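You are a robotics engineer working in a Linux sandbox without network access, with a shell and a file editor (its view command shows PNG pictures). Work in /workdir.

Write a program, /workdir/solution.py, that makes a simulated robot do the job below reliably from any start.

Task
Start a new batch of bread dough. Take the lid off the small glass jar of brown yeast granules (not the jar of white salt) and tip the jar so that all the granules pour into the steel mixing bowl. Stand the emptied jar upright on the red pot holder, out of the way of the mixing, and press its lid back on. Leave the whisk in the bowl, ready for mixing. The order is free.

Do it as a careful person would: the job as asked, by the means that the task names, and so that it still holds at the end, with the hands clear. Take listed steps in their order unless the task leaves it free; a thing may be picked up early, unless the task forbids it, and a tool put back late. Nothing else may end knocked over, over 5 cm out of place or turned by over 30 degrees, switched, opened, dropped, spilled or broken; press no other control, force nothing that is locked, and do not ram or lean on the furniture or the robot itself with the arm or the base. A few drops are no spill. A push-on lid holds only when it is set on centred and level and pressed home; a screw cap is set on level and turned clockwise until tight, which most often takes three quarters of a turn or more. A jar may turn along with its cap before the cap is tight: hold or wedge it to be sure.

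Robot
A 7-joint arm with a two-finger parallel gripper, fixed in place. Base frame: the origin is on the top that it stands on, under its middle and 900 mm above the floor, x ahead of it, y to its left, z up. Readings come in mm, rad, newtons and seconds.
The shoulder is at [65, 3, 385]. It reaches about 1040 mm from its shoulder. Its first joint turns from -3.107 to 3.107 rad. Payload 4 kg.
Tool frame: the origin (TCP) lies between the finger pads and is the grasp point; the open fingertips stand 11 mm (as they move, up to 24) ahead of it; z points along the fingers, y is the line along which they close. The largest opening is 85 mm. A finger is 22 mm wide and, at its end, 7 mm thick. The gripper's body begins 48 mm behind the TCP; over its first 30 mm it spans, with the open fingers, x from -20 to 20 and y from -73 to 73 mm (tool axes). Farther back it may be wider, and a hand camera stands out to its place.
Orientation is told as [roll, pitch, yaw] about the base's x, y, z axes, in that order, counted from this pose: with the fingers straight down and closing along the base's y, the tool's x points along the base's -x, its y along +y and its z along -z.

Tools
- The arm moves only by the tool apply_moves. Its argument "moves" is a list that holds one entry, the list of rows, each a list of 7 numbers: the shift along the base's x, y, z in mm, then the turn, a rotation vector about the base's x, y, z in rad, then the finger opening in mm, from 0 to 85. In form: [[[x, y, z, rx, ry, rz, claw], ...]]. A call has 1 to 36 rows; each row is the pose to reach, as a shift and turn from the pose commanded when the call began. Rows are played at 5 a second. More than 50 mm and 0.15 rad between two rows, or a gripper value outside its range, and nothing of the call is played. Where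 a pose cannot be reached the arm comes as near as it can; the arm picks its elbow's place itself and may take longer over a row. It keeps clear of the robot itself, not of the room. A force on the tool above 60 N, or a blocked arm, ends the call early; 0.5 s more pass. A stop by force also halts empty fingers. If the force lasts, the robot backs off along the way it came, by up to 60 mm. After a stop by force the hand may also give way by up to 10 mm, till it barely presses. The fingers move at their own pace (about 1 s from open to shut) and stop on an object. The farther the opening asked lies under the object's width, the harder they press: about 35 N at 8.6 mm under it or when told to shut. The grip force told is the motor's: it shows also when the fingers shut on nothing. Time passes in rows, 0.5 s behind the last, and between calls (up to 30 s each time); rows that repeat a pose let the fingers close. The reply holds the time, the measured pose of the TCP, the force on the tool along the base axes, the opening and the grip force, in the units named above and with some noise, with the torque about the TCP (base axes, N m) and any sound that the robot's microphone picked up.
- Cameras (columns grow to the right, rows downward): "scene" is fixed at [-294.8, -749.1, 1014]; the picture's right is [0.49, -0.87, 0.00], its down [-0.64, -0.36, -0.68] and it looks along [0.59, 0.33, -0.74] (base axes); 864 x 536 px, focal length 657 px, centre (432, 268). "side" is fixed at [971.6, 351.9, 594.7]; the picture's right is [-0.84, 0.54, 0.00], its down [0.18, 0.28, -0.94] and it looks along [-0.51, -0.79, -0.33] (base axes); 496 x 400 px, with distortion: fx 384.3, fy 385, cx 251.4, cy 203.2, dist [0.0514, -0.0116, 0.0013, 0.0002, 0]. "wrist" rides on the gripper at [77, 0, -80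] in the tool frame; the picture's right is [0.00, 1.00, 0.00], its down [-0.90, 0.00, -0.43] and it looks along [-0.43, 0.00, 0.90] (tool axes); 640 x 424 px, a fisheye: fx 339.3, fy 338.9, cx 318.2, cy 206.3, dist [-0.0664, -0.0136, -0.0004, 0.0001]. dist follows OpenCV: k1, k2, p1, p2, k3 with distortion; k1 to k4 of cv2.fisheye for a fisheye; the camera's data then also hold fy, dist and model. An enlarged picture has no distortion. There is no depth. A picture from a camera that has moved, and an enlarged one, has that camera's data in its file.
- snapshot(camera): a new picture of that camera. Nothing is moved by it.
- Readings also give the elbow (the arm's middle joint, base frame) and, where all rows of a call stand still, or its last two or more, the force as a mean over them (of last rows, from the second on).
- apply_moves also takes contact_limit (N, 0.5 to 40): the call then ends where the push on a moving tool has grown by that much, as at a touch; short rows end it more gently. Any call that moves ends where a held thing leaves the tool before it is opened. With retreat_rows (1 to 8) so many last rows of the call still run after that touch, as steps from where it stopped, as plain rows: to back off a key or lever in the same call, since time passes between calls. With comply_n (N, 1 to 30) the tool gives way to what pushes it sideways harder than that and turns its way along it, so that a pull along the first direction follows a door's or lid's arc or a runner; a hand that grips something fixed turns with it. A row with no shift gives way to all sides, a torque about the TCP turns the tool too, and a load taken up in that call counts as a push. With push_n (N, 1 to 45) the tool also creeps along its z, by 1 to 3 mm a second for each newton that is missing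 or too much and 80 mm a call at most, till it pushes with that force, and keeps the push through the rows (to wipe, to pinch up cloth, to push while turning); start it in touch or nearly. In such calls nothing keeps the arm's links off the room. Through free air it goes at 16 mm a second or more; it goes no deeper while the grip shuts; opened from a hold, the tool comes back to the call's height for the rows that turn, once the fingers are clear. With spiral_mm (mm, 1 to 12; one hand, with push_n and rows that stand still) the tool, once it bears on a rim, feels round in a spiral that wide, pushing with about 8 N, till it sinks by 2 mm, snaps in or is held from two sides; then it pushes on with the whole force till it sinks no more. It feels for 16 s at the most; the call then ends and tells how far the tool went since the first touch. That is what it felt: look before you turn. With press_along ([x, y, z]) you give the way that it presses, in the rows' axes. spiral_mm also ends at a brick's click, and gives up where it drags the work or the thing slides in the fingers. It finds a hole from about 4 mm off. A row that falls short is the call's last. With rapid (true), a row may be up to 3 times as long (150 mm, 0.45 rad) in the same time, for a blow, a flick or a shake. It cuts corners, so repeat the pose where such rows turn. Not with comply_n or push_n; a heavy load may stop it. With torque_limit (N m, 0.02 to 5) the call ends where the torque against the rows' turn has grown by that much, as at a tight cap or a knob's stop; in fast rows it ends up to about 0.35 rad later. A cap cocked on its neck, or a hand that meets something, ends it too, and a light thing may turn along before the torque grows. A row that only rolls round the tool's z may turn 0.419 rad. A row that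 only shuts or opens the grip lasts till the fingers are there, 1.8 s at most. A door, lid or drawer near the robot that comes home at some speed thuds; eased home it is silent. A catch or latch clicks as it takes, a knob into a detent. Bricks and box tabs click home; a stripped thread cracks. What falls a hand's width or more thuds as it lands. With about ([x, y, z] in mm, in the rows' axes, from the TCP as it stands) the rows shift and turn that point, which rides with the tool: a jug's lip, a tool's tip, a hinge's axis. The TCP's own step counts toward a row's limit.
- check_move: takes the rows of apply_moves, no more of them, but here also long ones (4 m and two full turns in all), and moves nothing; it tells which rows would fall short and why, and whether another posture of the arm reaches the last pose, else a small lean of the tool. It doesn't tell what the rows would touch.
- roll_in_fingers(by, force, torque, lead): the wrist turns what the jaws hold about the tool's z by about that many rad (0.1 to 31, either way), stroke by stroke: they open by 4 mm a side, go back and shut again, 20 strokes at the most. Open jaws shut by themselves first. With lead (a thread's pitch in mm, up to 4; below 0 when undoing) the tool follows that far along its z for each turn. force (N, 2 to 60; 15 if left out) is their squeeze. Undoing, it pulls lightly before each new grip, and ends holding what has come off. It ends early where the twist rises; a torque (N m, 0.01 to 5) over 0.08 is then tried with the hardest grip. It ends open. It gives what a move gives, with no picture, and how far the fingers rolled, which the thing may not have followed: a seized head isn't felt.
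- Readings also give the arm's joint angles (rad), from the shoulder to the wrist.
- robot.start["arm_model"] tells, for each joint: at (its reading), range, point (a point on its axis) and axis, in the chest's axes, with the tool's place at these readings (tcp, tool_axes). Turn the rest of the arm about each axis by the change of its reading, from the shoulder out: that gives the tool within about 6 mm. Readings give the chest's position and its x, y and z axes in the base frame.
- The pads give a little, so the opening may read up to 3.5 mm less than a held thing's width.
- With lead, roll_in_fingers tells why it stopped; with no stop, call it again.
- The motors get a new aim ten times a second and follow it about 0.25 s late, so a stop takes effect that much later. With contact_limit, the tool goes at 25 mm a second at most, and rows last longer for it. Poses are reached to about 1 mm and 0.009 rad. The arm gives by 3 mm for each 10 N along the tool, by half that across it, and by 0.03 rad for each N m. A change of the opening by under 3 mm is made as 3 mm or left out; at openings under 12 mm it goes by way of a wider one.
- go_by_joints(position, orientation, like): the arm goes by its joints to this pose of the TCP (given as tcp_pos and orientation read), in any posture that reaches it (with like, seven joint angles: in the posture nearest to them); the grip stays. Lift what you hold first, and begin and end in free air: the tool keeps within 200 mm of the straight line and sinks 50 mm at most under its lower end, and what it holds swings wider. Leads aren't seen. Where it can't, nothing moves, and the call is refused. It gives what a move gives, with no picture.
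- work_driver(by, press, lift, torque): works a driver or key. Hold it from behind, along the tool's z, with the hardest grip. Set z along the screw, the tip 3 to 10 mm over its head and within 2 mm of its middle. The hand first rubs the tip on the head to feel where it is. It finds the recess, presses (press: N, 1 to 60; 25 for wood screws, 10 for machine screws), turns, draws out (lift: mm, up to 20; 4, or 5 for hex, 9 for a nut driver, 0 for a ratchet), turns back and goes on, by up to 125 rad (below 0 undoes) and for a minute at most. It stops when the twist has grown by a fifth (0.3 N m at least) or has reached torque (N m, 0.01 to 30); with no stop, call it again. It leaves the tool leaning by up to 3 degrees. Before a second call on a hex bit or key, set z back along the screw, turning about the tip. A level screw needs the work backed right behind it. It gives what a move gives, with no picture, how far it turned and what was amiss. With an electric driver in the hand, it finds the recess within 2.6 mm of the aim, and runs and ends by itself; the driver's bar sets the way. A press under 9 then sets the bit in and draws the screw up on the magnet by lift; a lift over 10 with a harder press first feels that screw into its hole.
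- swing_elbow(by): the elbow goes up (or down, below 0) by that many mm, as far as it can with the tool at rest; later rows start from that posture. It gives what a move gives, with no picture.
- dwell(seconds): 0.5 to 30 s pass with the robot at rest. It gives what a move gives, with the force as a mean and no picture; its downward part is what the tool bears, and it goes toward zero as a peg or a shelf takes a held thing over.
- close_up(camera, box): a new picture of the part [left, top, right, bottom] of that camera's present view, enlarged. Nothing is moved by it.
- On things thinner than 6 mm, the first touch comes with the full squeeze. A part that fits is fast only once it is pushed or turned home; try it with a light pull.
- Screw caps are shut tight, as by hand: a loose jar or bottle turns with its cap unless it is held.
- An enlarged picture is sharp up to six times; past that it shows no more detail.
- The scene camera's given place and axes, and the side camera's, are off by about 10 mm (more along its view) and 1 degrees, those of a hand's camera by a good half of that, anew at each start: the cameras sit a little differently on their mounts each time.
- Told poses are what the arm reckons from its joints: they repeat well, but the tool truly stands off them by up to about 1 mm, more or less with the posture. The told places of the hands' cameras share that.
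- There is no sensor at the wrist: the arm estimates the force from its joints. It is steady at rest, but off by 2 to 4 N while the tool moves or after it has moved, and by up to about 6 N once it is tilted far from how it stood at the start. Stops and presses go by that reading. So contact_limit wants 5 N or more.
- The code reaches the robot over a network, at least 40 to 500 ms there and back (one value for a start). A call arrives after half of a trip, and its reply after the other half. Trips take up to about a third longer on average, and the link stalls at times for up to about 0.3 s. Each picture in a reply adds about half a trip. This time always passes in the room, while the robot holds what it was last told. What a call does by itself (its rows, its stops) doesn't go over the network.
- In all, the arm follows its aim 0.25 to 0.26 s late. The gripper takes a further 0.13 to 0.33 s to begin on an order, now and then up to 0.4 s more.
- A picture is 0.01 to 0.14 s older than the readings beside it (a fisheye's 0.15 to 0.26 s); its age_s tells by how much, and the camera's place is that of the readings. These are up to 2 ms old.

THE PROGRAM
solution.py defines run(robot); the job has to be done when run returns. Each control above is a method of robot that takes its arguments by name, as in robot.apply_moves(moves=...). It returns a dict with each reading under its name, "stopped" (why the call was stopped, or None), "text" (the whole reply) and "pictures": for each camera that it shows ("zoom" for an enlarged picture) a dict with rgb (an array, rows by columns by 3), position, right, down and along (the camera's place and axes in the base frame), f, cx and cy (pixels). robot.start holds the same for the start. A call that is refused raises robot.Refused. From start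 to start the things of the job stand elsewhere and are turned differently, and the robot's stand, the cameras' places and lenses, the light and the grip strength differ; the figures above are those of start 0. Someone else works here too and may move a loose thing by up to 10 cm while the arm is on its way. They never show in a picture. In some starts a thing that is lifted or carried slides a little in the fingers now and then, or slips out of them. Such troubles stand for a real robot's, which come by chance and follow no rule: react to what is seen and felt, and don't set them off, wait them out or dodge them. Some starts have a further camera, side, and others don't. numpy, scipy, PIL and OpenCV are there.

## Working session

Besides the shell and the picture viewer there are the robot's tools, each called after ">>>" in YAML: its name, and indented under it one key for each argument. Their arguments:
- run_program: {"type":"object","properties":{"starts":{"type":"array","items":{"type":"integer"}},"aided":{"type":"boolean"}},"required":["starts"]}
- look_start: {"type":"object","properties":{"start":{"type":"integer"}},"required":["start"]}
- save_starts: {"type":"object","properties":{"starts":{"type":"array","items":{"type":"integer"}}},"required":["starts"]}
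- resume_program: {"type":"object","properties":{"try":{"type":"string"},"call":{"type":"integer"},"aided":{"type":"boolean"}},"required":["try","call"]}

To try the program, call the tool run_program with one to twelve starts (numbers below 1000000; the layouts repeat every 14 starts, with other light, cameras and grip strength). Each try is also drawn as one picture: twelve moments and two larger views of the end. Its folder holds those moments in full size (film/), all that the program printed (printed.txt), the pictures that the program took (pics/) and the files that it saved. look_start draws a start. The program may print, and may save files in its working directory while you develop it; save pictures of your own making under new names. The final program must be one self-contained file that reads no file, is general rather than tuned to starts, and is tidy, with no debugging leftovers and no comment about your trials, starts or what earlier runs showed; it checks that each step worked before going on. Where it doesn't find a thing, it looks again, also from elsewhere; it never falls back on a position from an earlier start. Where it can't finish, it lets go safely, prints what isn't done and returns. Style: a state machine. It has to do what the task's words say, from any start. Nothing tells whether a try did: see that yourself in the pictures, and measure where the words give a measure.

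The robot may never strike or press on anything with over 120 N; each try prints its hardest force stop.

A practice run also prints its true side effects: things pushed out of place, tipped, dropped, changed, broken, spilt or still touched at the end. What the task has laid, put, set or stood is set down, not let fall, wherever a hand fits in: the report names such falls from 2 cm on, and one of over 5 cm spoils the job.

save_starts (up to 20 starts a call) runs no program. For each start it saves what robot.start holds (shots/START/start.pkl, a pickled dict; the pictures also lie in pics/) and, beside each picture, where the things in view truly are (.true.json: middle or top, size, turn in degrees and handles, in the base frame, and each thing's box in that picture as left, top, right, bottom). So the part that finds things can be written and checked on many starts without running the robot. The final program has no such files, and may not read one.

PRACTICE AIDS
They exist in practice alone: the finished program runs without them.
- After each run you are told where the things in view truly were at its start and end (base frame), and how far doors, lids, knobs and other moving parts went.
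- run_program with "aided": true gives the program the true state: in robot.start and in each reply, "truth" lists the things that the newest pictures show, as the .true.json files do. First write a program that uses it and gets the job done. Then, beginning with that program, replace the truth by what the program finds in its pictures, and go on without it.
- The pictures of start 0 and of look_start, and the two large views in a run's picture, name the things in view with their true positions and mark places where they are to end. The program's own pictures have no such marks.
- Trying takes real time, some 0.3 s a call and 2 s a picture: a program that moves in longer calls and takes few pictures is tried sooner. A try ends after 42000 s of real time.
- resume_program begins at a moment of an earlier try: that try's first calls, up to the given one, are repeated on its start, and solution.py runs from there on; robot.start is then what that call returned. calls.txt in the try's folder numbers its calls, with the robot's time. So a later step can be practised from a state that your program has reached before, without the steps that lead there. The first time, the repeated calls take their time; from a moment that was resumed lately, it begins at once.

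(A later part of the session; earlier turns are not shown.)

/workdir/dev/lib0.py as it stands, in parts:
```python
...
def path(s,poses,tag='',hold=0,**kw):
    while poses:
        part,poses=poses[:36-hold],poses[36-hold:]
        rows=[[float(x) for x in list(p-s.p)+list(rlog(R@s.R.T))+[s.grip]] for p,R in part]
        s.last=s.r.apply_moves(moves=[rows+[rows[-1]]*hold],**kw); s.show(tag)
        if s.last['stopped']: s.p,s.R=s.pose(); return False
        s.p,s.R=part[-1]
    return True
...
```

```bash
cd /workdir; cat dev/parts/4_job.py
```

```text
# ---------------------------------------------------------------- the arm

class Arm:
    """Moves in absolute poses, and what the hand feels and hears."""

    def __init__(self, robot):
        self.robot, self.reply = robot, robot.start
        self.grip = OPEN
        self.width = None  # of what is held
        self.taken_at = None
        self.sounds = ""

    @property
    def p(self):
        return np.array(self.reply["tcp_pos"], float)

    @property
    def R(self):
        return Rotation.from_euler("xyz", self.reply["orientation"]).as_matrix() @ ZERO_POSE

    def note(self, reply):
        self.reply = reply
        self.sounds += " ".join(part for part in reply["text"].splitlines() if part.startswith("heard"))
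        if self.width and reply["opening"] < self.width - 9:
            self.width = None
            raise Trouble("what was held has left the fingers")

    def play(self, poses, hold=0, may_touch=False, **options):
        """Follows poses. Returns whether it got to the end; a stop is trouble unless a touch is expected."""
        for first in range(0, len(poses), 22):
            rows = [[*(p - self.p), *turn_between(self.R, R), self.grip] for p, R in poses[first:first + 22]]
            rows += rows[-1:] * (hold if first + 22 >= len(poses) else 0)
            self.note(self.robot.apply_moves(moves=[np.array(rows).tolist()], **options))
            if self.reply["stopped"]:
                if may_touch:
                    return False
                raise Trouble(f"the arm was stopped: {self.reply['stopped']}")
        return True

    def straight(self, p, R=None, step=35.0, **options):
        return self.play(line(self.p, self.R, p, self.R if R is None else R, step, 0.11), **options)

    def lower(self, p, R, limit):
        """Goes slowly to a pose, but no further than a touch. Returns how far above the pose it ends."""
        self.straight(p, R, step=4.0, hold=1, may_touch=True, contact_limit=limit)
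        return self.p[2] - p[2]

    def rise(self, z=TRAVEL_HEIGHT):
        if self.p[2] < z - 5:
            self.straight(lifted(self.p, self.R, min(z, self.p[2] + 70)), step=20.0)
        if self.p[2] < z - 5:
            self.straight(lifted(self.p, self.R, z))

    def go(self, p, R, over=TRAVEL_HEIGHT, by_joints=False):
        """Goes to a pose in free air: directly if that is a short hop, else over all that is on the counter."""
        if by_joints or apart(p, self.p) > 150 or min(p[2], self.p[2]) < over - 85:
            self.rise(over)
            top = lifted(p, R, over)
            if self.width or not self.jump(top, R):
                self.play(arc(self.p, self.R, top, R, 30.0, 0.1))
        self.play(arc(self.p, self.R, p, R, 30.0, 0.1), hold=2)
        if np.linalg.norm(p - self.p) > 15:
            raise Trouble("the arm fell short of its aim")

    def jump(self, p, R):
        """Goes by the joints, which also brings the elbow back on top. Returns whether that was allowed."""
        orientation = Rotation.from_matrix(R @ ZERO_POSE.T).as_euler("xyz").tolist()
        try:
            self.note(self.robot.go_by_joints(position=p.tolist(), orientation=orientation, like=posture(p, R).tolist()))
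        except self.robot.Refused:
            return False
        return True

    def fingers(self, opening):
        self.grip, self.width = opening, None
        self.play([(self.p, self.R)], hold=2)

    def take(self, width):
        self.fingers(SHUT)
        if abs(self.reply["opening"] - width) > 5:
            raise Trouble(f"the fingers shut to {self.reply['opening']:.0f} mm, not to {width:.0f}")
        self.width, self.taken_at = width, (self.p, self.R)

    def let_go(self):
        """Opens, and draws the fingers clear without brushing what they held."""
        self.fingers(OPEN if self.reply["opening"] > 30 else WHISK_OPENING)
        self.straight(self.p + 45 * UP - 20 * self.R[:, 2], step=12.0)

    def put_back(self):
        p, R = self.taken_at
        self.go(lifted(p, R, p[2] + 70), R)
        self.straight(p + 15 * UP, R, step=15.0)
        self.lower(p - 4 * UP, R, 6)
        self.let_go()


# ---------------------------------------------------------------- the job

@dataclass
class Thing:
    name: str
    find: object  # find(view, centre, reach) gives a Sighting or None
    top: float  # the height at which it is seen
    distance: float  # of the camera for a close look
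    place: np.ndarray = None
    azimuth: float = 0.0


class Job:
    TRIES = 4
    # After trouble in a state: where to go on if the hand is empty, and where if the state is given up.
    # With its thing still in the hand, a state is simply tried again.
    AFTER_TROUBLE = {
        "survey": ("survey", "finish"),
        "calibrate": ("calibrate", "open_jar"),
        "open_jar": ("inspect_jar", "pick_whisk"),
        "park_lid": ("inspect_jar", "pick_whisk"),
        "inspect_jar": ("inspect_jar", "pick_whisk"),
        "grip_jar": ("grip_jar", "pick_whisk"),
        "pour": ("grip_jar", "pick_whisk"),
        "stand_jar": ("check_jar", "pick_whisk"),
        "check_jar": ("check_jar", "pick_whisk"),
        "fetch_lid": ("fetch_lid", "pick_whisk"),
        "set_lid": ("inspect_lid", "pick_whisk"),
        "inspect_lid": ("inspect_lid", "pick_whisk"),
        "press_lid": ("inspect_lid", "pick_whisk"),
        "pick_whisk": ("pick_whisk", "finish"),
        "lay_whisk_nearer": ("pick_whisk", "finish"),
        "place_whisk": ("check_whisk", "finish"),
        "check_whisk": ("pick_whisk", "finish"),
    }
    GOALS = {
        "poured": "the yeast is not all in the bowl",
        "stood": "the jar does not stand on the pot holder",
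        "closed": "the lid is not pressed back on",
        "whisk": "the whisk is not in the bowl",
    }
    # Length (mm) and added tilt of the quick lift that frees the lid, for one try after another.
    FLICKS = ((100, 0.0), (112, 0.12), (92, -0.1), (125, 0.2))

    def __init__(self, robot):
        self.robot, self.arm = robot, Arm(robot)
        self.mount = np.zeros(6)
        self.azimuth = 0.0  # in which the work lies
        self.closed_jar = Thing("yeast jar", find_closed_jar, CLOSED_HEIGHT, 200)
        self.jar = Thing("open jar", find_open_jar, JAR_HEIGHT, 210)
        self.lid = Thing("lid", find_lid, LID_HEIGHT, 240)
        self.bowl = Thing("bowl", find_bowl, BOWL_HEIGHT, 290)
        self.pad = Thing("pot holder", find_pad, PAD_HEIGHT, 360)
        self.whisk = Thing("whisk", find_whisk, HANDLE_HEIGHT + 4, 330)
        self.jar_in_hand = self.whisk_grip = self.whisk_goal = self.free = None
        self.done = set()
        self.visits, self.failures = Counter(), Counter()

    def run(self):
        state = "survey"
        while state != "finish":
            self.visits[state] += 1
            try:
                if self.visits[state] > 2 * self.TRIES:
                    raise Trouble("it does not get any further")
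                state = getattr(self, state)()
            except (Trouble, self.robot.Refused) as trouble:
                print(f"{state}: {trouble}")
                state = self.recover(state)
        self.finish()

    def recover(self, state):
        self.failures[state] += 1
        again, instead = self.AFTER_TROUBLE[state]
        give_up = self.failures[state] >= self.TRIES
        try:
            if self.arm.width and (give_up or state in ("open_jar", "grip_jar", "fetch_lid", "pick_whisk")):
                self.arm.put_back()
            elif not self.arm.width and self.arm.grip == SHUT and self.arm.reply["opening"] > 3:
                self.arm.let_go()
            self.arm.rise()
            if not self.arm.width:
                self.arm.fingers(OPEN)
        except (Trouble, self.robot.Refused) as trouble:
            print(f"{state}, on the way back: {trouble}")
        if give_up:
            return "finish" if self.arm.width else instead
        return state if self.arm.width else again

    def finish(self):
        try:
            if self.arm.width:
                self.arm.put_back()
            self.arm.rise(330)
        except (Trouble, self.robot.Refused) as trouble:
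            print(f"finish: {trouble}")
        undone = [text for goal, text in self.GOALS.items() if goal not in self.done]
        print("Not done: " + "; ".join(undone) + "." if undone else "The job is done.")

    # ------------------------------------------------------------ looking

    def wrist_view(self):
        return View(self.robot.snapshot(camera="wrist")["pictures"]["wrist"], self.arm.R, self.mount)

    def enlarged(self, view, point, half=55):
        picture = self.robot.close_up(camera="wrist", box=view.box(point, half))["pictures"]["zoom"]
        return View(picture, self.arm.R, self.mount)

    def look(self, target, distance, tilt=LOOK_DOWN, azimuth=None, swing=0.0, ahead=0.0):
        """A wrist picture of a target, which shows so far ahead of the middle, clear of what is held."""
        p, R = viewpoint(target, distance, tilt, azimuth, swing)
        self.arm.go(p - ahead * np.cross(UP, R[:, 1]), R)
        return self.wrist_view()

    def overview(self, tilt=LOOK_DOWN, offset=0.0):
        return self.look(at(SHOULDER + 660 * heading(self.azimuth + offset), 0), 600, tilt)

    def wide_views(self, tilt=LOOK_DOWN):
        yield self.overview(tilt)
        yield View(self.robot.snapshot(camera="scene")["pictures"]["scene"])
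        for offset in (-0.45, 0.45, -1.1, 1.1):
            yield self.overview(tilt, offset)

    def height_of(self, thing):
        on_pad = thing is not self.pad and thing.place is not None and self.on_pad(thing.place, 0)
        return thing.top + (PAD_HEIGHT if on_pad else 0.0)

    def on_pad(self, place, margin):
        if self.pad.place is None:
            return False
        return np.abs((place - self.pad.place) @ turn(self.pad.azimuth * UP))[:2].max() < PAD_SIDE / 2 - margin

    def spot(self, thing, view, centre=None, reach=130.0):
        """Looks for a thing in a view, round a centre or anywhere, and notes where it is."""
        if centre is None:
            centre, reach = at(SHOULDER + 450 * heading(self.azimuth), thing.top), 750.0
        found = thing.find(view, centre, reach)
        if found:
            thing.place, thing.azimuth = found.place, found.azimuth
        return found is not None

    def locate(self, thing, tilt=LOOK_DOWN, azimuth=None, ahead=0.0):
        """Finds a thing from close by: where it last was, else by way of wide views. Returns the close view."""
        wide = self.wide_views(tilt)
        misses = 0
        for _ in range(12):
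            if thing.place is not None and misses < 2:
                aim = at(thing.place, self.height_of(thing))
                view = self.look(aim, thing.distance + 70 * misses, tilt, azimuth, 0.5 * misses, ahead)
                if not self.spot(thing, view, aim):
                    misses += 1
                elif apart(thing.place, aim) < 0.08 * thing.distance:
                    return view
            elif any(self.spot(thing, view) for view in wide):
                misses = 0
            else:
                break
        raise Trouble(f"the {thing.name} is not to be seen")

    def measure(self, thing, view):
        """Makes the place of a thing that was just located exact, by a close-up."""
        centre = at(thing.place, self.height_of(thing))
        self.spot(thing, self.enlarged(view, centre), centre, 8.0)

    def obstacles(self, *things):
        posts = []
        for thing in things:
            if thing is self.whisk and thing.place is not None:
                posts += self.lying_whisk().posts()
            elif thing.place is not None:
                posts.append((thing.place, LID_RADIUS + 2, self.height_of(thing) + (LID_FLANGE if thing is self.jar else 0)))
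        return Obstacles(self.bowl.place, tuple(posts))

    def lying_whisk(self):
        return Whisk(self.whisk.place - 70 * heading(self.whisk.azimuth), self.whisk.azimuth)

    def map_free_wood(self, view, *things):
        posts = self.obstacles(*things).posts + ((self.bowl.place, BOWL_RADIUS, 0), (self.pad.place, PAD_SIDE / 2, 0))
        self.free = FreeWood(view, self.closed_jar.place, posts)

    # ------------------------------------------------------------ states: getting to know the scene

    def survey(self):
        scene = View(self.robot.snapshot(camera="scene")["pictures"]["scene"])
        for thing in (self.bowl, self.pad):
            if self.spot(thing, scene):
                self.azimuth = polar(thing.place)[1]
                break
        missing = [self.closed_jar, self.bowl, self.pad, self.whisk]
        for view in self.wide_views():
            missing = [thing for thing in missing if not self.spot(thing, view)]
            if all(thing is self.whisk for thing in missing):
                self.azimuth = polar(self.closed_jar.place)[1]
                self.map_free_wood(view, self.closed_jar, self.whisk)
                return "calibrate"
        raise Trouble("not to be seen: " + ", ".join(thing.name for thing in missing))

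    def calibrate(self):
        """The lid, seen from straight above in several ways, shows how the wrist camera really sits."""
        self.locate(self.closed_jar)
        lid = at(self.closed_jar.place, self.height_of(self.closed_jar))
        measures = []
        for distance, tilt, swing in ((200, LOOK_DOWN, -1.2), (380, LOOK_DOWN, 0), (200, LOOK_DOWN, 1.2), (200, 0.75, 0)):
            aim = lid + distance * np.tan(tilt - LOOK_DOWN) * heading(self.azimuth)
            view = self.enlarged(self.look(aim, distance, tilt, swing=swing), lid)
            found = find_lid(view, lid, 18.0)
            if not found:
                raise Trouble("the lid is no longer where it was")
            measures.append((view, found.place))
        mount, misfit = fit_mount(measures, lid)
        if misfit > 2.0:
            raise Trouble(f"the views of the lid disagree by {misfit:.1f} mm")
        self.mount = mount
        return "open_jar"

    # ------------------------------------------------------------ states: opening and pouring

    def open_jar(self):
        """The jar is too light to stay down in a slow pull, so the lid is lifted quickly."""
        arm = self.arm
        self.locate(self.closed_jar)
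        lid = at(self.closed_jar.place, self.height_of(self.closed_jar))
        self.jar.place = lid - LID_FLANGE * UP
        length, lean = self.FLICKS[self.failures["open_jar"] % len(self.FLICKS)]
        tilt = np.clip(np.arcsin(np.clip((polar(lid)[0] - 530) / HAND, 0, 1)), 0.3, 0.55) + lean
        azimuth, _ = plan_upright(lid, tilt, self.obstacles())
        R = hand_axes(azimuth, tilt)
        p = lid - 7 * UP - 12 * R[:, 2]
        arm.go(p + 70 * UP, R, by_joints=True)
        arm.straight(p + 30 * UP, R)
        if arm.lower(p, R, 8) > 4:
            raise Trouble("the fingers met something above the lid's edge")
        arm.take(2 * LID_RADIUS)
        arm.sounds = ""
        arm.straight(arm.p + length * UP, step=150.0, hold=2, rapid=True)
        if "pop" not in arm.sounds:
            arm.straight(arm.p - 95 * heading(azimuth), step=12.0, hold=2)
            if not find_open_jar(self.wrist_view(), self.jar.place, 40.0):
                raise Trouble("the lid has not come off")
        self.lid.place = arm.p
        return "park_lid"

    def park_lid(self):
        arm = self.arm
        held_azimuth = np.arctan2(arm.R[1, 2], arm.R[0, 2])
        tilt = np.arccos(-arm.taken_at[1][2, 2])
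        self.map_free_wood(self.overview(tilt), self.jar, self.whisk) if self.failures["park_lid"] else None
        spot, azimuth = plan_parking(self.free, self.jar.place, tilt, self.obstacles(self.jar, self.whisk), held_azimuth)
        R = hand_axes(azimuth, tilt)
        p = at(spot, LID_HEIGHT - 7) - 12 * R[:, 2]
        arm.go(at(p, 190), R)
        arm.straight(p + 18 * UP, R, step=25.0)
        if arm.lower(p - 5 * UP, R, 6) > 18:
            raise Trouble("something lies where the lid was to go")
        arm.let_go()
        self.lid.place = spot
        return "grip_jar"

    def inspect_jar(self):
        """After trouble with the lid: is it on the jar or off it?"""
        place = self.closed_jar.place
        view = self.look(at(place, JAR_HEIGHT), 260)
        if self.spot(self.closed_jar, view, at(place, self.height_of(self.closed_jar))) or self.jar.place is None:
            return "open_jar"
        self.spot(self.lid, view, at(place, LID_HEIGHT), 170.0)
        return "grip_jar"

    def grip_jar(self):
        arm = self.arm
        self.locate(self.jar)
        foot = at(self.jar.place, self.height_of(self.jar) - JAR_HEIGHT)
        azimuth, _ = plan_upright(foot + 46 * UP, SIDE_GRIP, self.obstacles(self.lid, self.whisk))
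        R = hand_axes(azimuth, SIDE_GRIP)
        p = foot + 44 * UP - 4 * R[:, 2]
        arm.go(p + 120 * UP - 25 * heading(azimuth), R, by_joints=True)
        arm.straight(p + 60 * UP - 18 * heading(azimuth), R)
        if arm.lower(p, R, 8) > 5:
            raise Trouble("the fingers met something above the jar's side")
        arm.take(2 * JAR_RADIUS)
        self.jar_in_hand = R.T @ (foot - arm.p), R.T
        self.done.discard("stood")
        return "stand_jar" if "poured" in self.done else "pour"

    def pour(self):
        arm = self.arm
        self.locate(self.bowl, SIDE_GRIP)
        poses = plan_pour(self.bowl.place, *self.jar_in_hand)
        start, upright = poses[0]
        arm.go(at(start, max(start[2], 215)), upright)
        arm.straight(start, upright, step=15.0)
        try:
            arm.play(poses[1:], hold=6)
        finally:
            if arm.width:
                reached = np.argmin([np.linalg.norm(turn_between(arm.R, R)) for _, R in poses])
                arm.play(poses[reached::-2] + poses[:1])
        self.done.add("poured")
        return "stand_jar"

    # ------------------------------------------------------------ states: putting the jar away

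    def stand_jar(self):
        arm = self.arm
        self.jar.place = arm.p
        self.locate(self.pad, SIDE_GRIP)
        foot, _ = self.jar_in_hand
        plans = []
        for outward in (0, 12, 24):
            spot = at(self.pad.place + outward * heading(polar(self.pad.place)[1]), PAD_HEIGHT)
            near = np.arctan2(arm.R[1, 2], arm.R[0, 2])
            azimuth, merit = plan_upright(spot + 46 * UP, SIDE_GRIP, self.obstacles(self.lid), near)
            plans.append((merit + plan_upright(spot + 98 * UP, LOOK_DOWN, self.obstacles())[1] - outward / 2, spot, azimuth))
        merit, spot, azimuth = max(plans, key=lambda plan: plan[0])
        if not np.isfinite(merit):
            raise Trouble("the pot holder is out of reach")
        R = hand_axes(azimuth, SIDE_GRIP)
        p = spot - R @ foot
        arm.go(at(p, 175), R)
        arm.straight(p + 25 * UP, R, step=25.0)
        if arm.lower(p - 8 * UP, R, 6) > 30:
            raise Trouble("something lies on the pot holder")
        arm.let_go()
        self.jar.place = spot
        return "check_jar"

    def check_jar(self):
        view = self.locate(self.jar)
        self.spot(self.pad, view, at(self.pad.place, PAD_HEIGHT))
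        rim = at(self.jar.place, self.height_of(self.jar))
        if granules_left(self.enlarged(view, rim), rim):
            print("There are still granules in the jar.")
            self.done.discard("poured")
            if self.visits["pour"] < 3:
                return "grip_jar"
        if not self.on_pad(rim, JAR_RADIUS):
            print("The jar stands beside the pot holder or on its edge.")
            return "grip_jar"
        self.done.add("stood")
        return "fetch_lid"

    def fetch_lid(self):
        arm = self.arm
        self.locate(self.lid)
        top = at(self.lid.place, self.height_of(self.lid))
        azimuth, _ = plan_upright(top + 8 * UP, LOOK_DOWN, self.obstacles(self.jar, self.whisk))
        R = hand_axes(azimuth, LOOK_DOWN)
        p = top + (tip_drop(R, 2 * LID_RADIUS) - LID_FLANGE + 2.5) * UP - heading(azimuth)
        arm.go(at(p, 160), R)
        arm.straight(p + 28 * UP, R, step=25.0)
        if arm.lower(p, R, 8) > 4:
            raise Trouble("the fingers met something above the lid's edge")
        arm.take(2 * LID_RADIUS)
        self.lid_in_hand = R.T @ (top - arm.p)
        return "set_lid"

    def set_lid(self):
        arm = self.arm
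        near = np.arctan2(arm.R[1, 2], arm.R[0, 2])
        azimuth, _ = plan_upright(at(self.jar.place, 110), LOOK_DOWN, self.obstacles(), near)
        view = self.locate(self.jar, azimuth=azimuth, ahead=55.0)
        self.measure(self.jar, view)
        expected = arm.p + arm.R @ self.lid_in_hand
        found = find_lid(view, expected, 12.0)
        if not found:
            arm.put_back()
            raise Trouble("the lid has shifted in the fingers")
        offset = arm.R.T @ (found.place - arm.p)
        R = hand_axes(azimuth, LOOK_DOWN)
        top = at(self.jar.place, self.height_of(self.jar) + LID_FLANGE)
        p = top - R @ offset
        arm.go(p + 50 * UP, R)
        arm.straight(p + 18 * UP, R, step=12.0, hold=2)
        arm.sounds = ""
        if arm.lower(p - 3 * UP, R, 8) > 9:
            raise Trouble("the lid rests on the jar's rim")
        arm.let_go()
        return "inspect_lid"

    def inspect_lid(self):
        """Is the lid in the jar's mouth?"""
        top = at(self.jar.place, self.height_of(self.jar) + LID_FLANGE)
        found = find_lid(self.look(top, 200), top, 130.0)
        if not found:
            return "fetch_lid"
        self.lid.place = found.place
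        return "press_lid"

    def press_lid(self):
        arm = self.arm
        azimuth, _ = plan_upright(at(self.lid.place, 125), LOOK_DOWN, self.obstacles(), np.arctan2(arm.R[1, 2], arm.R[0, 2]))
        R = hand_axes(azimuth, LOOK_DOWN)
        p = at(self.lid.place, self.height_of(self.jar) + LID_FLANGE + tip_drop(R, SHUT))
        arm.go(p + 35 * UP, R)
        arm.fingers(SHUT)
        arm.straight(p + 10 * UP, R)
        arm.lower(p - 18 * UP, R, 28 if self.failures["press_lid"] == 0 else 40)
        arm.straight(p + 40 * UP, R, step=15.0)
        arm.fingers(OPEN)
        if "snap" not in arm.sounds:
            raise Trouble("the lid has not snapped in")
        self.done.add("closed")
        return "pick_whisk"

    # ------------------------------------------------------------ states: the whisk

    def pick_whisk(self):
        arm = self.arm
        view = self.overview()
        self.spot(self.bowl, view, at(self.bowl.place, BOWL_HEIGHT))
        self.map_free_wood(view, self.jar, self.lid)
        self.locate(self.whisk)
        whisk, obstacles = self.lying_whisk(), self.obstacles(self.jar)
        grips = whisk_grips(whisk, obstacles)
        plans = [(grip.merit + plan[0], grip) for grip in grips if (plan := plan_whisk_in_bowl(grip, obstacles))]
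        if plans:
            grip, state = max(plans, key=lambda plan: plan[0])[1], "place_whisk"
        else:
            state = "lay_whisk_nearer"
            for grip in grips[:6]:
                self.whisk_goal = plan_whisk_nearer(grip, whisk, self.free, obstacles)
                if self.whisk_goal:
                    break
            else:
                raise Trouble("there is no way to take the whisk to the bowl")
        arm.go(lifted(grip.p, grip.R, 160), grip.R, by_joints=True)
        arm.fingers(WHISK_OPENING)
        arm.straight(grip.p + 70 * UP, grip.R, step=25.0)
        arm.straight(grip.p + 30 * UP, grip.R, step=15.0, hold=2)
        if arm.lower(grip.p, grip.R, 8) > 5:
            raise Trouble("the fingers met something above the whisk's handle")
        arm.take(2 * HANDLE_RADIUS)
        self.whisk_grip = grip
        return state

    def lay_whisk_nearer(self):
        """A far bowl is reached only with an upright grip, which the arm manages only close by."""
        arm = self.arm
        whisk, p, R = self.whisk_goal
        arm.go(lifted(p, R, 160), R)
        arm.straight(p + 15 * UP, R, step=25.0)
        if arm.lower(p - 2 * UP, R, 6) > 12:
            raise Trouble("something lies where the whisk was to go")
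        arm.let_go()
        arm.rise(165)
        arm.fingers(OPEN)
        self.whisk.place, self.whisk.azimuth = whisk.point(70), whisk.azimuth
        return "pick_whisk"

    def place_whisk(self):
        arm = self.arm
        arm.rise(260)
        self.locate(self.bowl)
        plan = plan_whisk_in_bowl(self.whisk_grip, self.obstacles(self.jar))
        if not plan:
            arm.put_back()
            raise Trouble("the bowl cannot be reached with this grip")
        _, p, R, handle, axes = plan
        self.whisk_goal = handle, axes
        arm.go(lifted(p, R, p[2] + 150), R, over=p[2] + 150)
        arm.straight(p + 110 * UP, R, step=20.0)
        arm.straight(p + 30 * UP, R, step=15.0)
        if arm.lower(p, R, 7) > 20:
            raise Trouble("the whisk or the hand met something above the bowl")
        arm.fingers(WHISK_OPENING)
        arm.straight(arm.p + 10 * UP - 40 * R[:, 2], step=10.0)
        arm.rise(300)
        arm.fingers(OPEN)
        return "check_whisk"

    def check_whisk(self):
        view = self.look(at(self.bowl.place, BOWL_HEIGHT), 330)
        if not self.whisk_goal or not whisk_lies_at(view, *self.whisk_goal):
            raise Trouble("the whisk is not seen in the bowl")
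        self.done.add("whisk")
        return "finish"


def run(robot):
    Job(robot).run()
```

```bash
cd /workdir; cat dev/aided.py; cat dev/tr.py; cat dev/mont.py; ls runs; ls shots shots/0 shots/0/pics
```

```text
# practice wrapper: finders answered from the truth, every look logged
import sys,pickle,os,time
sys.path.insert(0,'/workdir/dev')
import importlib, job as J
importlib.reload(J)
import numpy as np
np.set_printoptions(precision=1,suppress=True,linewidth=170)
USE_TRUTH=True
class Spy:
    def __init__(s,r): s.r=r; s.start=r.start; s.Refused=r.Refused; s.T={t['name']:t for t in r.start.get('truth',[])}; s.n=0
    def __getattr__(s,k):
        f=getattr(s.r,k)
        def g(**kw):
            s.n+=1
            r=f(**kw)
            if r.get('pictures'):
                for t in r.get('truth',[]): s.T[t['name']]=t
                for p in r['pictures'].values(): p['truth']=dict(s.T); p['fresh']=[t['name'] for t in r.get('truth',[])]; p['call']=s.n
            elif r['stopped'] or 'heard' in r['text']:
                st=r['stopped'] or ''; h=' '.join(x for x in r['text'].split('\n') if 'heard' in x); print(f"[{s.n} z{r['tcp_pos'][2]} {h}]",end=' ') if 'as much as was asked' in st or not st else print('\n  !!',s.n,k,r['tcp_pos'],r['contact_force'],r['opening'],st[:160],h)
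            return r
        return g
def lid_top(T):
    j=T['dried yeast jar']['centre']
    if 'lid' in T: c=T['lid']['centre']; return np.array([c[0],c[1],c[2]+13.])
    return np.array([j[0],j[1],90.])
def run(robot):
    spy=Spy(robot); log=[]
    def true(kind,T,centre,reach):
        if kind=='find_pad': t=T['pot holder']; return J.Sighting(J.at(t['centre'],12),np.radians(t['yaw']))
        if kind=='find_bowl': return J.Sighting(J.at(T['steel mixing bowl']['centre'],125))
        if kind=='find_whisk':
            t=T['whisk']; a=np.radians(t['yaw']); return J.Sighting(np.array(t['handles'][0])+70*J.heading(a),a)
        if kind in('find_lid','find_closed_jar'):
            p=lid_top(T) if kind=='find_lid' or job.jar.place is not None else J.at(T['dried yeast jar']['centre'],90)
            return J.Sighting(p) if abs(p[2]-centre[2])<14 else None
        c=T['dried yeast jar']['centre']; return J.Sighting(J.at(c,c[2]+37))
    def patch(kind):
        real=getattr(J,kind)
        def f(view,centre,reach):
            T=view.picture['truth']; t=true(kind,T,centre,reach)
            log.append(dict(kind=kind,state=job.state,picture=view.picture,tool=view.tool,centre=centre,reach=reach,true=t and (t.place,t.azimuth),tcp=job.arm.p,mount=job.mount))
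            if USE_TRUTH: return t
            r=real(view,centre,reach)
            if (r is None)!=(t is None) or (r and J.apart(r.place,t.place)>(2.2 if reach<200 and kind not in('find_pad','find_bowl','find_whisk') else 15)): print('   DIFF',view.picture['call'],job.state,kind,reach,r,t)
            return r
        setattr(J,kind,f)
    for k in 'find_pad find_bowl find_lid find_closed_jar find_open_jar find_whisk'.split(): patch(k)
    def patch2(kind,answer):
        real=getattr(J,kind)
        def f(view,*a):
            log.append(dict(kind=kind,state=job.state,picture=view.picture,tool=view.tool,args=a,mount=job.mount)); return answer if USE_TRUTH else real(view,*a)
        setattr(J,kind,f)
    patch2('granules_left',False); patch2('whisk_lies_at',True)
    job=J.Job(spy); job.state=''
    def wrap(name):
        f=getattr(job,name)
        def g():
            job.state=name; print(name[:9],end=' ')
            return f()
        setattr(job,name,g)
    for name in job.AFTER_TROUBLE: wrap(name)
    try: job.run()
    finally: pickle.dump(log,open('log.pkl','wb')); print('mount',job.mount*[1,1,1,57.3,57.3,57.3])
import sys,pickle,numpy as np
np.set_printoptions(precision=1,suppress=True,linewidth=170)
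log=pickle.load(open(f'/workdir/runs/{sys.argv[1]}/log.pkl','rb')); last=None
for e in log:
    p=e['picture']
    if p['call']==last: continue
    last=p['call']; T=p['truth']
    if len(sys.argv)>2 and not int(sys.argv[2])<=last<=int(sys.argv[3]): continue
    print(last,e['state'],e.get('tcp'),*[f"{n[-5:]}{T[n]['centre']}t{T[n]['tilt']}y{T[n]['yaw']:.0f}" for n in ('dried yeast jar','lid','whisk','steel mixing bowl') if n in p['fresh']])
import sys,cv2,numpy as np
# mont.py out cols height files...
out,cols,h=sys.argv[1],int(sys.argv[2]),int(sys.argv[3])
ims=[]
for f in sys.argv[4:]:
    im=cv2.imread(f); s=h/im.shape[0]; im=cv2.resize(im,None,fx=s,fy=s,interpolation=cv2.INTER_AREA if s<1 else cv2.INTER_CUBIC)
    cv2.putText(im,'/'.join(f.replace('/pics','').split('/')[-2:])[:-4],(3,13),0,0.45,(0,255,0),1); ims.append(im)
rows=[ims[i:i+cols] for i in range(0,len(ims),cols)]
rows=[np.hstack(r) for r in rows]; W=max(r.shape[1] for r in rows)
cv2.imwrite(out,np.vstack([np.pad(r,((0,0),(0,W-r.shape[1]),(0,0))) for r in rows]))
002_start7
003_start4
004_start12
004_start4
004_start8
005_start4
006_start12
006_start4
007_start0
007_start1
007_start12
007_start2
007_start4
007_start5
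007_start8
007_start9
008_start4
009_start5
010_start4
011_start4
012_start4
013_start8
014_start5
015_start5
016_start2
016_start7
017_start7
018_start1
018_start4
018_start8
019_start4
020_start100
020_start101
020_start103
020_start104
020_start105
020_start106
020_start107
020_start108
020_start110
020_start111
020_start98
020_start99
021_start100
022_start104
023_start105
shots:
0
1
10
11
12
13
2
3
4
5
6
7
8
9

shots/0:
pics
start.pkl

shots/0/pics:
000_scene.json
000_scene.png
000_scene.true.json
000_side.json
000_side.png
000_side.true.json
000_wrist.json
000_wrist.png
000_wrist.true.json
```

View /workdir/start0/pics/000_scene.png

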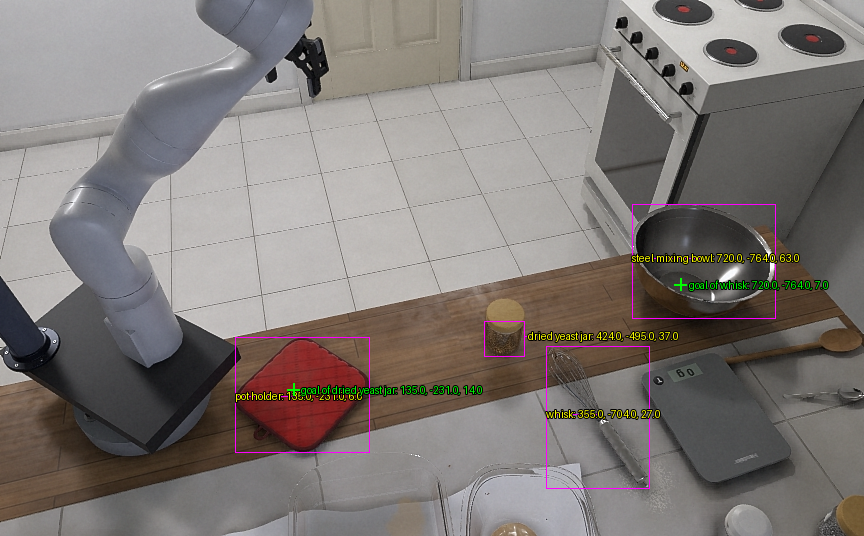

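```bash
cd /workdir; python3 - <<'E'
import pickle,numpy as np
np.set_printoptions(precision=1,suppress=True,linewidth=170)
log=pickle.load(open('runs/020_start101/log.pkl','rb'))
for e in log:
    p=e['picture']; print(p['call'],e['state'],e['kind'],p['rgb'].shape,p.get('model'),e.get('reach'),np.array(p['position']),e.get('true'))
print(p.keys()); print(p['truth'])
E
ls runs/020_start101 runs/020_start101/pics | head -60; du -sh runs
```

```text
1 survey find_bowl (536, 864, 3) None 750.0 [ 984.4 -671.6  823.3] (array([900., -10., 125.]), 0.0)
4 survey find_closed_jar (424, 640, 3) fisheye 750.0 [720.4  -8.1 600.3] (array([650.,   0.,  90.]), 0.0)
4 survey find_bowl (424, 640, 3) fisheye 750.0 [720.4  -8.1 600.3] (array([900., -10., 125.]), 0.0)
4 survey find_pad (424, 640, 3) fisheye 750.0 [720.4  -8.1 600.3] (array([392.,  30.,  12.]), np.float64(-2.7401669256310974))
4 survey find_whisk (424, 640, 3) fisheye 750.0 [720.4  -8.1 600.3] (array([ 705., -228.,   14.]), np.float64(3.141592653589793))
6 calibrate find_closed_jar (424, 640, 3) fisheye 130.0 [648.2  -1.  290.5] (array([650.,   0.,  90.]), 0.0)
9 calibrate find_lid (640, 640, 3) None 18.0 [650.3   0.4 290.7] (array([650.,   0.,  90.]), 0.0)
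12 calibrate find_lid (640, 640, 3) None 18.0 [649.8  -1.2 470.3] (array([650.,   0.,  90.]), 0.0)
15 calibrate find_lid (640, 640, 3) None 18.0 [649.4  -0.2 290.1] (array([650.,   0.,  90.]), 0.0)
18 calibrate find_lid (640, 640, 3) None 18.0 [648.5  -0.3 290.4] (array([650.,   0.,  90.]), 0.0)
20 open_jar find_closed_jar (424, 640, 3) fisheye 130.0 [650.2  -0.6 289.7] (array([650.,   0.,  90.]), 0.0)
37 grip_jar find_open_jar (424, 640, 3) fisheye 130.0 [649.2   0.3 284.2] (array([639.,   1.,  74.]), 0.0)
48 pour find_bowl (424, 640, 3) fisheye 130.0 [699.4  -8.1 414.7] (array([900., -10., 125.]), 0.0)
62 stand_jar find_pad (424, 640, 3) fisheye 130.0 [ 201.2 -128.6  371.4] (array([392.,  30.,  12.]), np.float64(-2.7401669256310974))
73 check_jar find_open_jar (424, 640, 3) fisheye 130.0 [391.5  28.7 296. ] (array([393.,  30.,  85.]), 0.0)
73 check_jar find_pad (424, 640, 3) fisheye 130.0 [391.5  28.7 296. ] (array([392.,  30.,  12.]), np.float64(-2.7401669256310974))
74 check_jar granules_left (640, 640, 3) None None [391.6  28.7 296.1] None
78 fetch_lid find_lid (424, 640, 3) fisheye 130.0 [557.2  87.5 265.8] (array([558.,  89.,  26.]), 0.0)
87 set_lid find_open_jar (424, 640, 3) fisheye 130.0 [388.1 -24.7 296.3] (array([393.,  30.,  85.]), 0.0)
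88 set_lid find_open_jar (640, 640, 3) None 8.0 [388.1 -24.7 296.3] (array([393.,  30.,  85.]), 0.0)
87 set_lid find_lid (424, 640, 3) fisheye 12.0 [388.1 -24.7 296.3] (array([386., -59., 182.]), 0.0)
95 inspect_lid find_lid (424, 640, 3) fisheye 130.0 [392.4  29.5 301.8] (array([392.,  31., 102.]), 0.0)
105 pick_whisk find_bowl (424, 640, 3) fisheye 130.0 [719.4   0.3 600.5] (array([900., -10., 125.]), 0.0)
108 pick_whisk find_whisk (424, 640, 3) fisheye 130.0 [ 704.6 -228.2  348.5] (array([ 705., -228.,   14.]), np.float64(3.141592653589793))
120 place_whisk find_bowl (424, 640, 3) fisheye 130.0 [899.8 -10.9 414.5] (array([900., -10., 125.]), 0.0)
133 check_whisk whisk_lies_at (424, 640, 3) fisheye None [866.1 -10.1 455.3] None
dict_keys(['position', 'right', 'down', 'along', 'f', 'cx', 'cy', 'fy', 'dist', 'model', 'age_s', 'rgb', 'truth', 'fresh', 'call'])
{'dried yeast jar': {'name': 'dried yeast jar', 'centre': [392.0, 31.0, 48.0], 'size': [70.0, 70.0, 74.0], 'yaw': -125.0, 'tilt': 1, 'foot_top_z': [10.0, 85.0]}, 'steel mixing bowl': {'name': 'steel mixing bowl', 'centre': [900.0, -10.0, 63.0], 'size': [260.0, 256.0, 125.0], 'yaw': 180.0, 'tilt': 0, 'foot_top_z': [0.0, 125.0]}, 'pot holder': {'name': 'pot holder', 'centre': [392.0, 30.0, 6.0], 'size': [182.0, 201.0, 12.0], 'yaw': -157.0, 'tilt': 0, 'foot_top_z': [0.0, 12.0]}, 'whisk': {'name': 'whisk', 'centre': [927.0, -57.0, 97.0], 'size': [289.0, 56.0, 53.0], 'yaw': 118.0, 'tilt': 40, 'foot_top_z': [-17.0, 211.0], 'handles': [[963.0, -117.0, 137.0]]}, 'lid': {'name': 'lid', 'centre': [392.0, 31.0, 88.0], 'size': [70.0, 70.0, 25.0], 'yaw': -95.0, 'tilt': 1, 'foot_top_z': [74.0, 101.0]}, 'kitchen scale tare button': {'name': 'kitchen scale tare button', 'centre': [886.0, -167.0, 19.0], 'handles': [[886.0, -167.0, 21.0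]], 'moves': 'slides', 'axis': [0.0, 0.0, -1.0], 'now': -0.0, 'shut_open': [0.0, 2.0]}, 'middle bench cupboard drawer': {'name': 'middle bench cupboard drawer', 'centre': [400.0, -100.0, -121.0], 'handles': [[400.0, 147.0, -103.0]], 'moves': 'slides', 'axis': [0.0, 1.0, 0.0], 'now': 0.0, 'shut_open': [0.0, 475.0]}, 'plastic dough tub': {'name': 'plastic dough tub', 'centre': [533.0, -418.0, 63.0], 'size': [259.0, 189.0, 115.0], 'yaw': 72.0, 'tilt': 0, 'foot_top_z': [4.0, 121.0]}, 'dough ball': {'name': 'dough ball', 'centre': [338.0, -416.0, 27.0], 'corners': [[339.0, -443.0, 24.0], [362.0, -406.0, 23.0], [333.0, -390.0, 17.0], [314.0, -423.0, 17.0]], 'top_z': 47.0}, 'kitchen scale': {'name': 'kitchen scale', 'centre': [945.0, -250.0, 9.0], 'size': [170.0, 220.0, 18.0], 'yaw': -177.0, 'tilt': 0, 'foot_top_z': [0.0, 18.0]}, 'bread dough': {'name': 'bread dough', 'centre': [519.0, -421.0, 21.0], 'corners': [[533.0, -489.0, 14.0], [573.0, -357.0, 15.0], [509.0, -346.0, 15.0], [471.0, -474.0, 22.0]], 'top_z': 49.0}, 'glass baking dish': {'name': 'glass baking dish', 'centre': [325.0, -381.0, 32.0], 'size': [394.0, 238.0, 55.0], 'yaw': 83.0, 'tilt': 0, 'foot_top_z': [4.0, 60.0]}, 'terry towel': {'name': 'terry towel', 'centre': [362.0, -382.0, 3.0], 'corners': [[644.0, -541.0, 3.0], [688.0, -271.0, 7.0], [90.0, -235.0, 5.0], [47.0, -504.0, 6.0]], 'top_z': 8.0, 'own_corners': [[688.0, -271.0, 7.0], [90.0, -235.0, 5.0], [47.0, -504.0, 6.0], [644.0, -541.0, 3.0]], 'lies_open': 1.0}, 'dial': {'name': 'dial', 'centre': [875.0, -445.0, 48.0], 'moves': 'turns', 'axis': [0.0, 0.0, -1.0], 'pivot': [875.0, -445.0, 39.0], 'now': 0.0, 'shut_open': [0.0, 355.0]}, 'kitchen timer': {'name': 'kitchen timer', 'centre': [875.0, -445.0, 17.0], 'size': [62.0, 62.0, 34.0], 'yaw': -170.0, 'tilt':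 0, 'foot_top_z': [0.0, 35.0]}}
runs/020_start101:
calls.txt
film
film.png
log.pkl
pics
printed.txt
solution.py

runs/020_start101/pics:
000_scene.json
000_scene.png
000_side.json
000_side.png
000_wrist.json
000_wrist.png
001_scene.json
001_scene.png
005_wrist.json
005_wrist.png
007_wrist.json
007_wrist.png
010_wrist.json
010_wrist.png
011_zoom.json
011_zoom.png
014_wrist.json
014_wrist.png
015_zoom.json
015_zoom.png
017_wrist.json
017_wrist.png
018_zoom.json
018_zoom.png
021_wrist.json
021_wrist.png
022_zoom.json
022_zoom.png
024_wrist.json
024_wrist.png
046_wrist.json
046_wrist.png
060_wrist.json
060_wrist.png
079_wrist.json
079_wrist.png
093_wrist.json
093_wrist.png
094_zoom.json
094_zoom.png
099_wrist.json
099_wrist.png
109_wrist.json
109_wrist.png
110_zoom.json
110_zoom.png
118_wrist.json
118_wrist.png
130_wrist.json
130_wrist.png
733M	runs
```

```bash
cd /workdir; mkdir -p /tmp/v; cat > dev/ds.py <<'E'
import pickle,glob,numpy as np,cv2,sys
sys.path.insert(0,'/workdir/dev')
np.set_printoptions(precision=1,suppress=True,linewidth=170)
def entries(kind=None,state=None,runs='019* 020*'):
    for pat in runs.split():
        for f in sorted(glob.glob(f'/workdir/runs/{pat}/log.pkl')):
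            for e in pickle.load(open(f,'rb')):
                if (kind is None or e['kind'] in kind.split()) and (state is None or e['state'] in state.split()):
                    e['run']=f.split('/')[-2]; e['id']=f"{e['run'].replace('_start',':')}#{e['picture']['call']}"
                    yield e
def sheet(ims,cols,out,labels=None,h=None):
    tiles=[]
    for i,im in enumerate(ims):
        im=np.clip(im,0,255).astype(np.uint8)
        if im.ndim==2: im=np.dstack([im]*3)
        if h: s=h/im.shape[0]; im=cv2.resize(im,None,fx=s,fy=s,interpolation=cv2.INTER_AREA if s<1 else cv2.INTER_CUBIC)
        im=np.ascontiguousarray(im)
        if labels: cv2.putText(im,labels[i],(3,12),0,0.4,(0,255,0),1)
        tiles.append(im)
    H=max(t.shape[0] for t in tiles); tiles=[np.pad(t,((0,H-t.shape[0]),(0,0),(0,0))) for t in tiles]
    rows=[np.hstack(tiles[i:i+cols]) for i in range(0,len(tiles),cols)]; W=max(r.shape[1] for r in rows)
    cv2.imwrite(out,np.vstack([np.pad(r,((0,0),(0,W-r.shape[1]),(0,0))) for r in rows])[...,::-1])
E
cd dev; python3 - <<'E'
from ds import *
es=list(entries(runs='020_start101')); seen=set(); ims=[];lab=[]
for e in es:
    c=e['picture']['call']
    if c in seen or c in(1,9,12,15,20): continue
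    seen.add(c); ims.append(e['picture']['rgb']); lab.append(e['id']+e['state'])
sheet(ims,4,'/tmp/v/a.png',lab,h=300)
E
```

```text
(no output)
```

View /tmp/v/a.png

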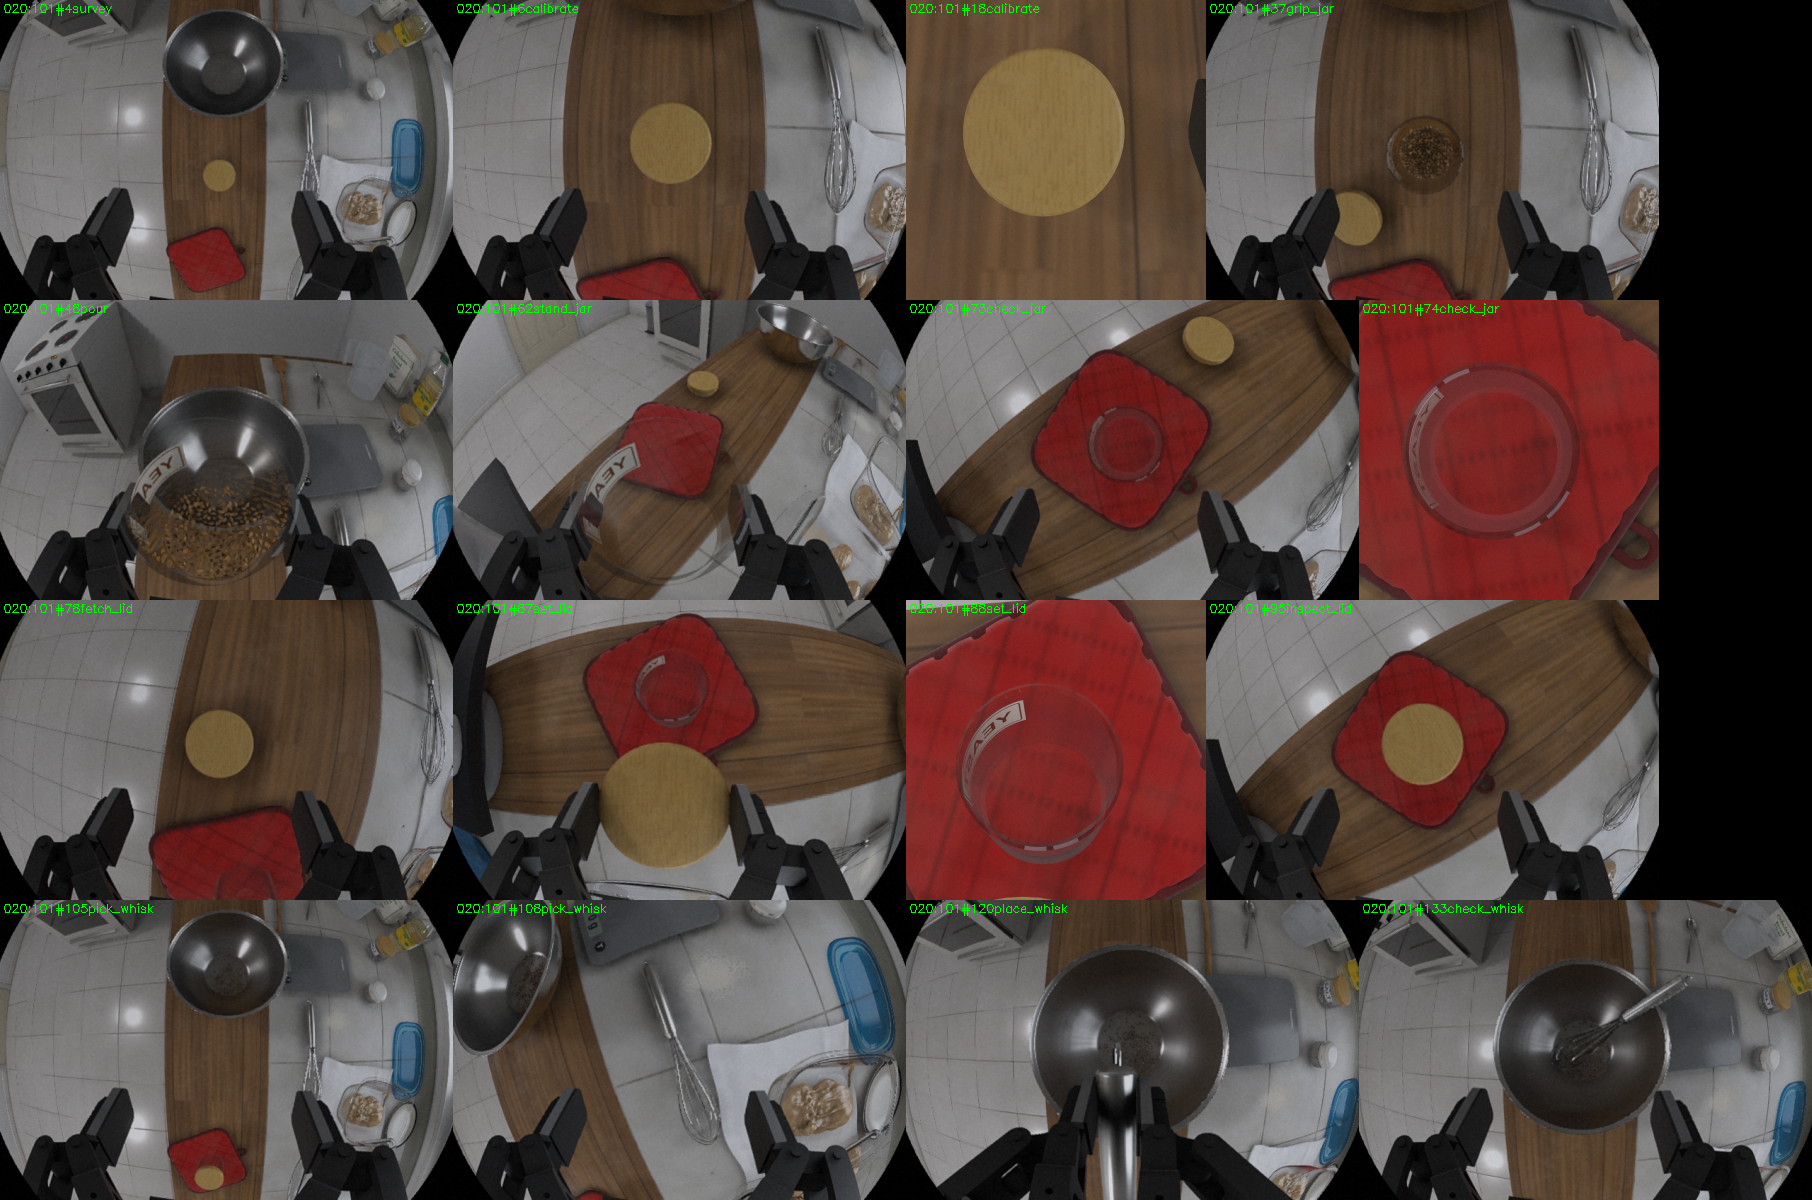

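```bash
cd /workdir/dev; python3 - <<'E'
from ds import *
es=[e for e in entries('find_closed_jar','survey')]
sheet([e['picture']['rgb'] for e in es],4,'/tmp/v/a.png',[e['id'] for e in es],h=320)
E
```

```text
(no output)
```

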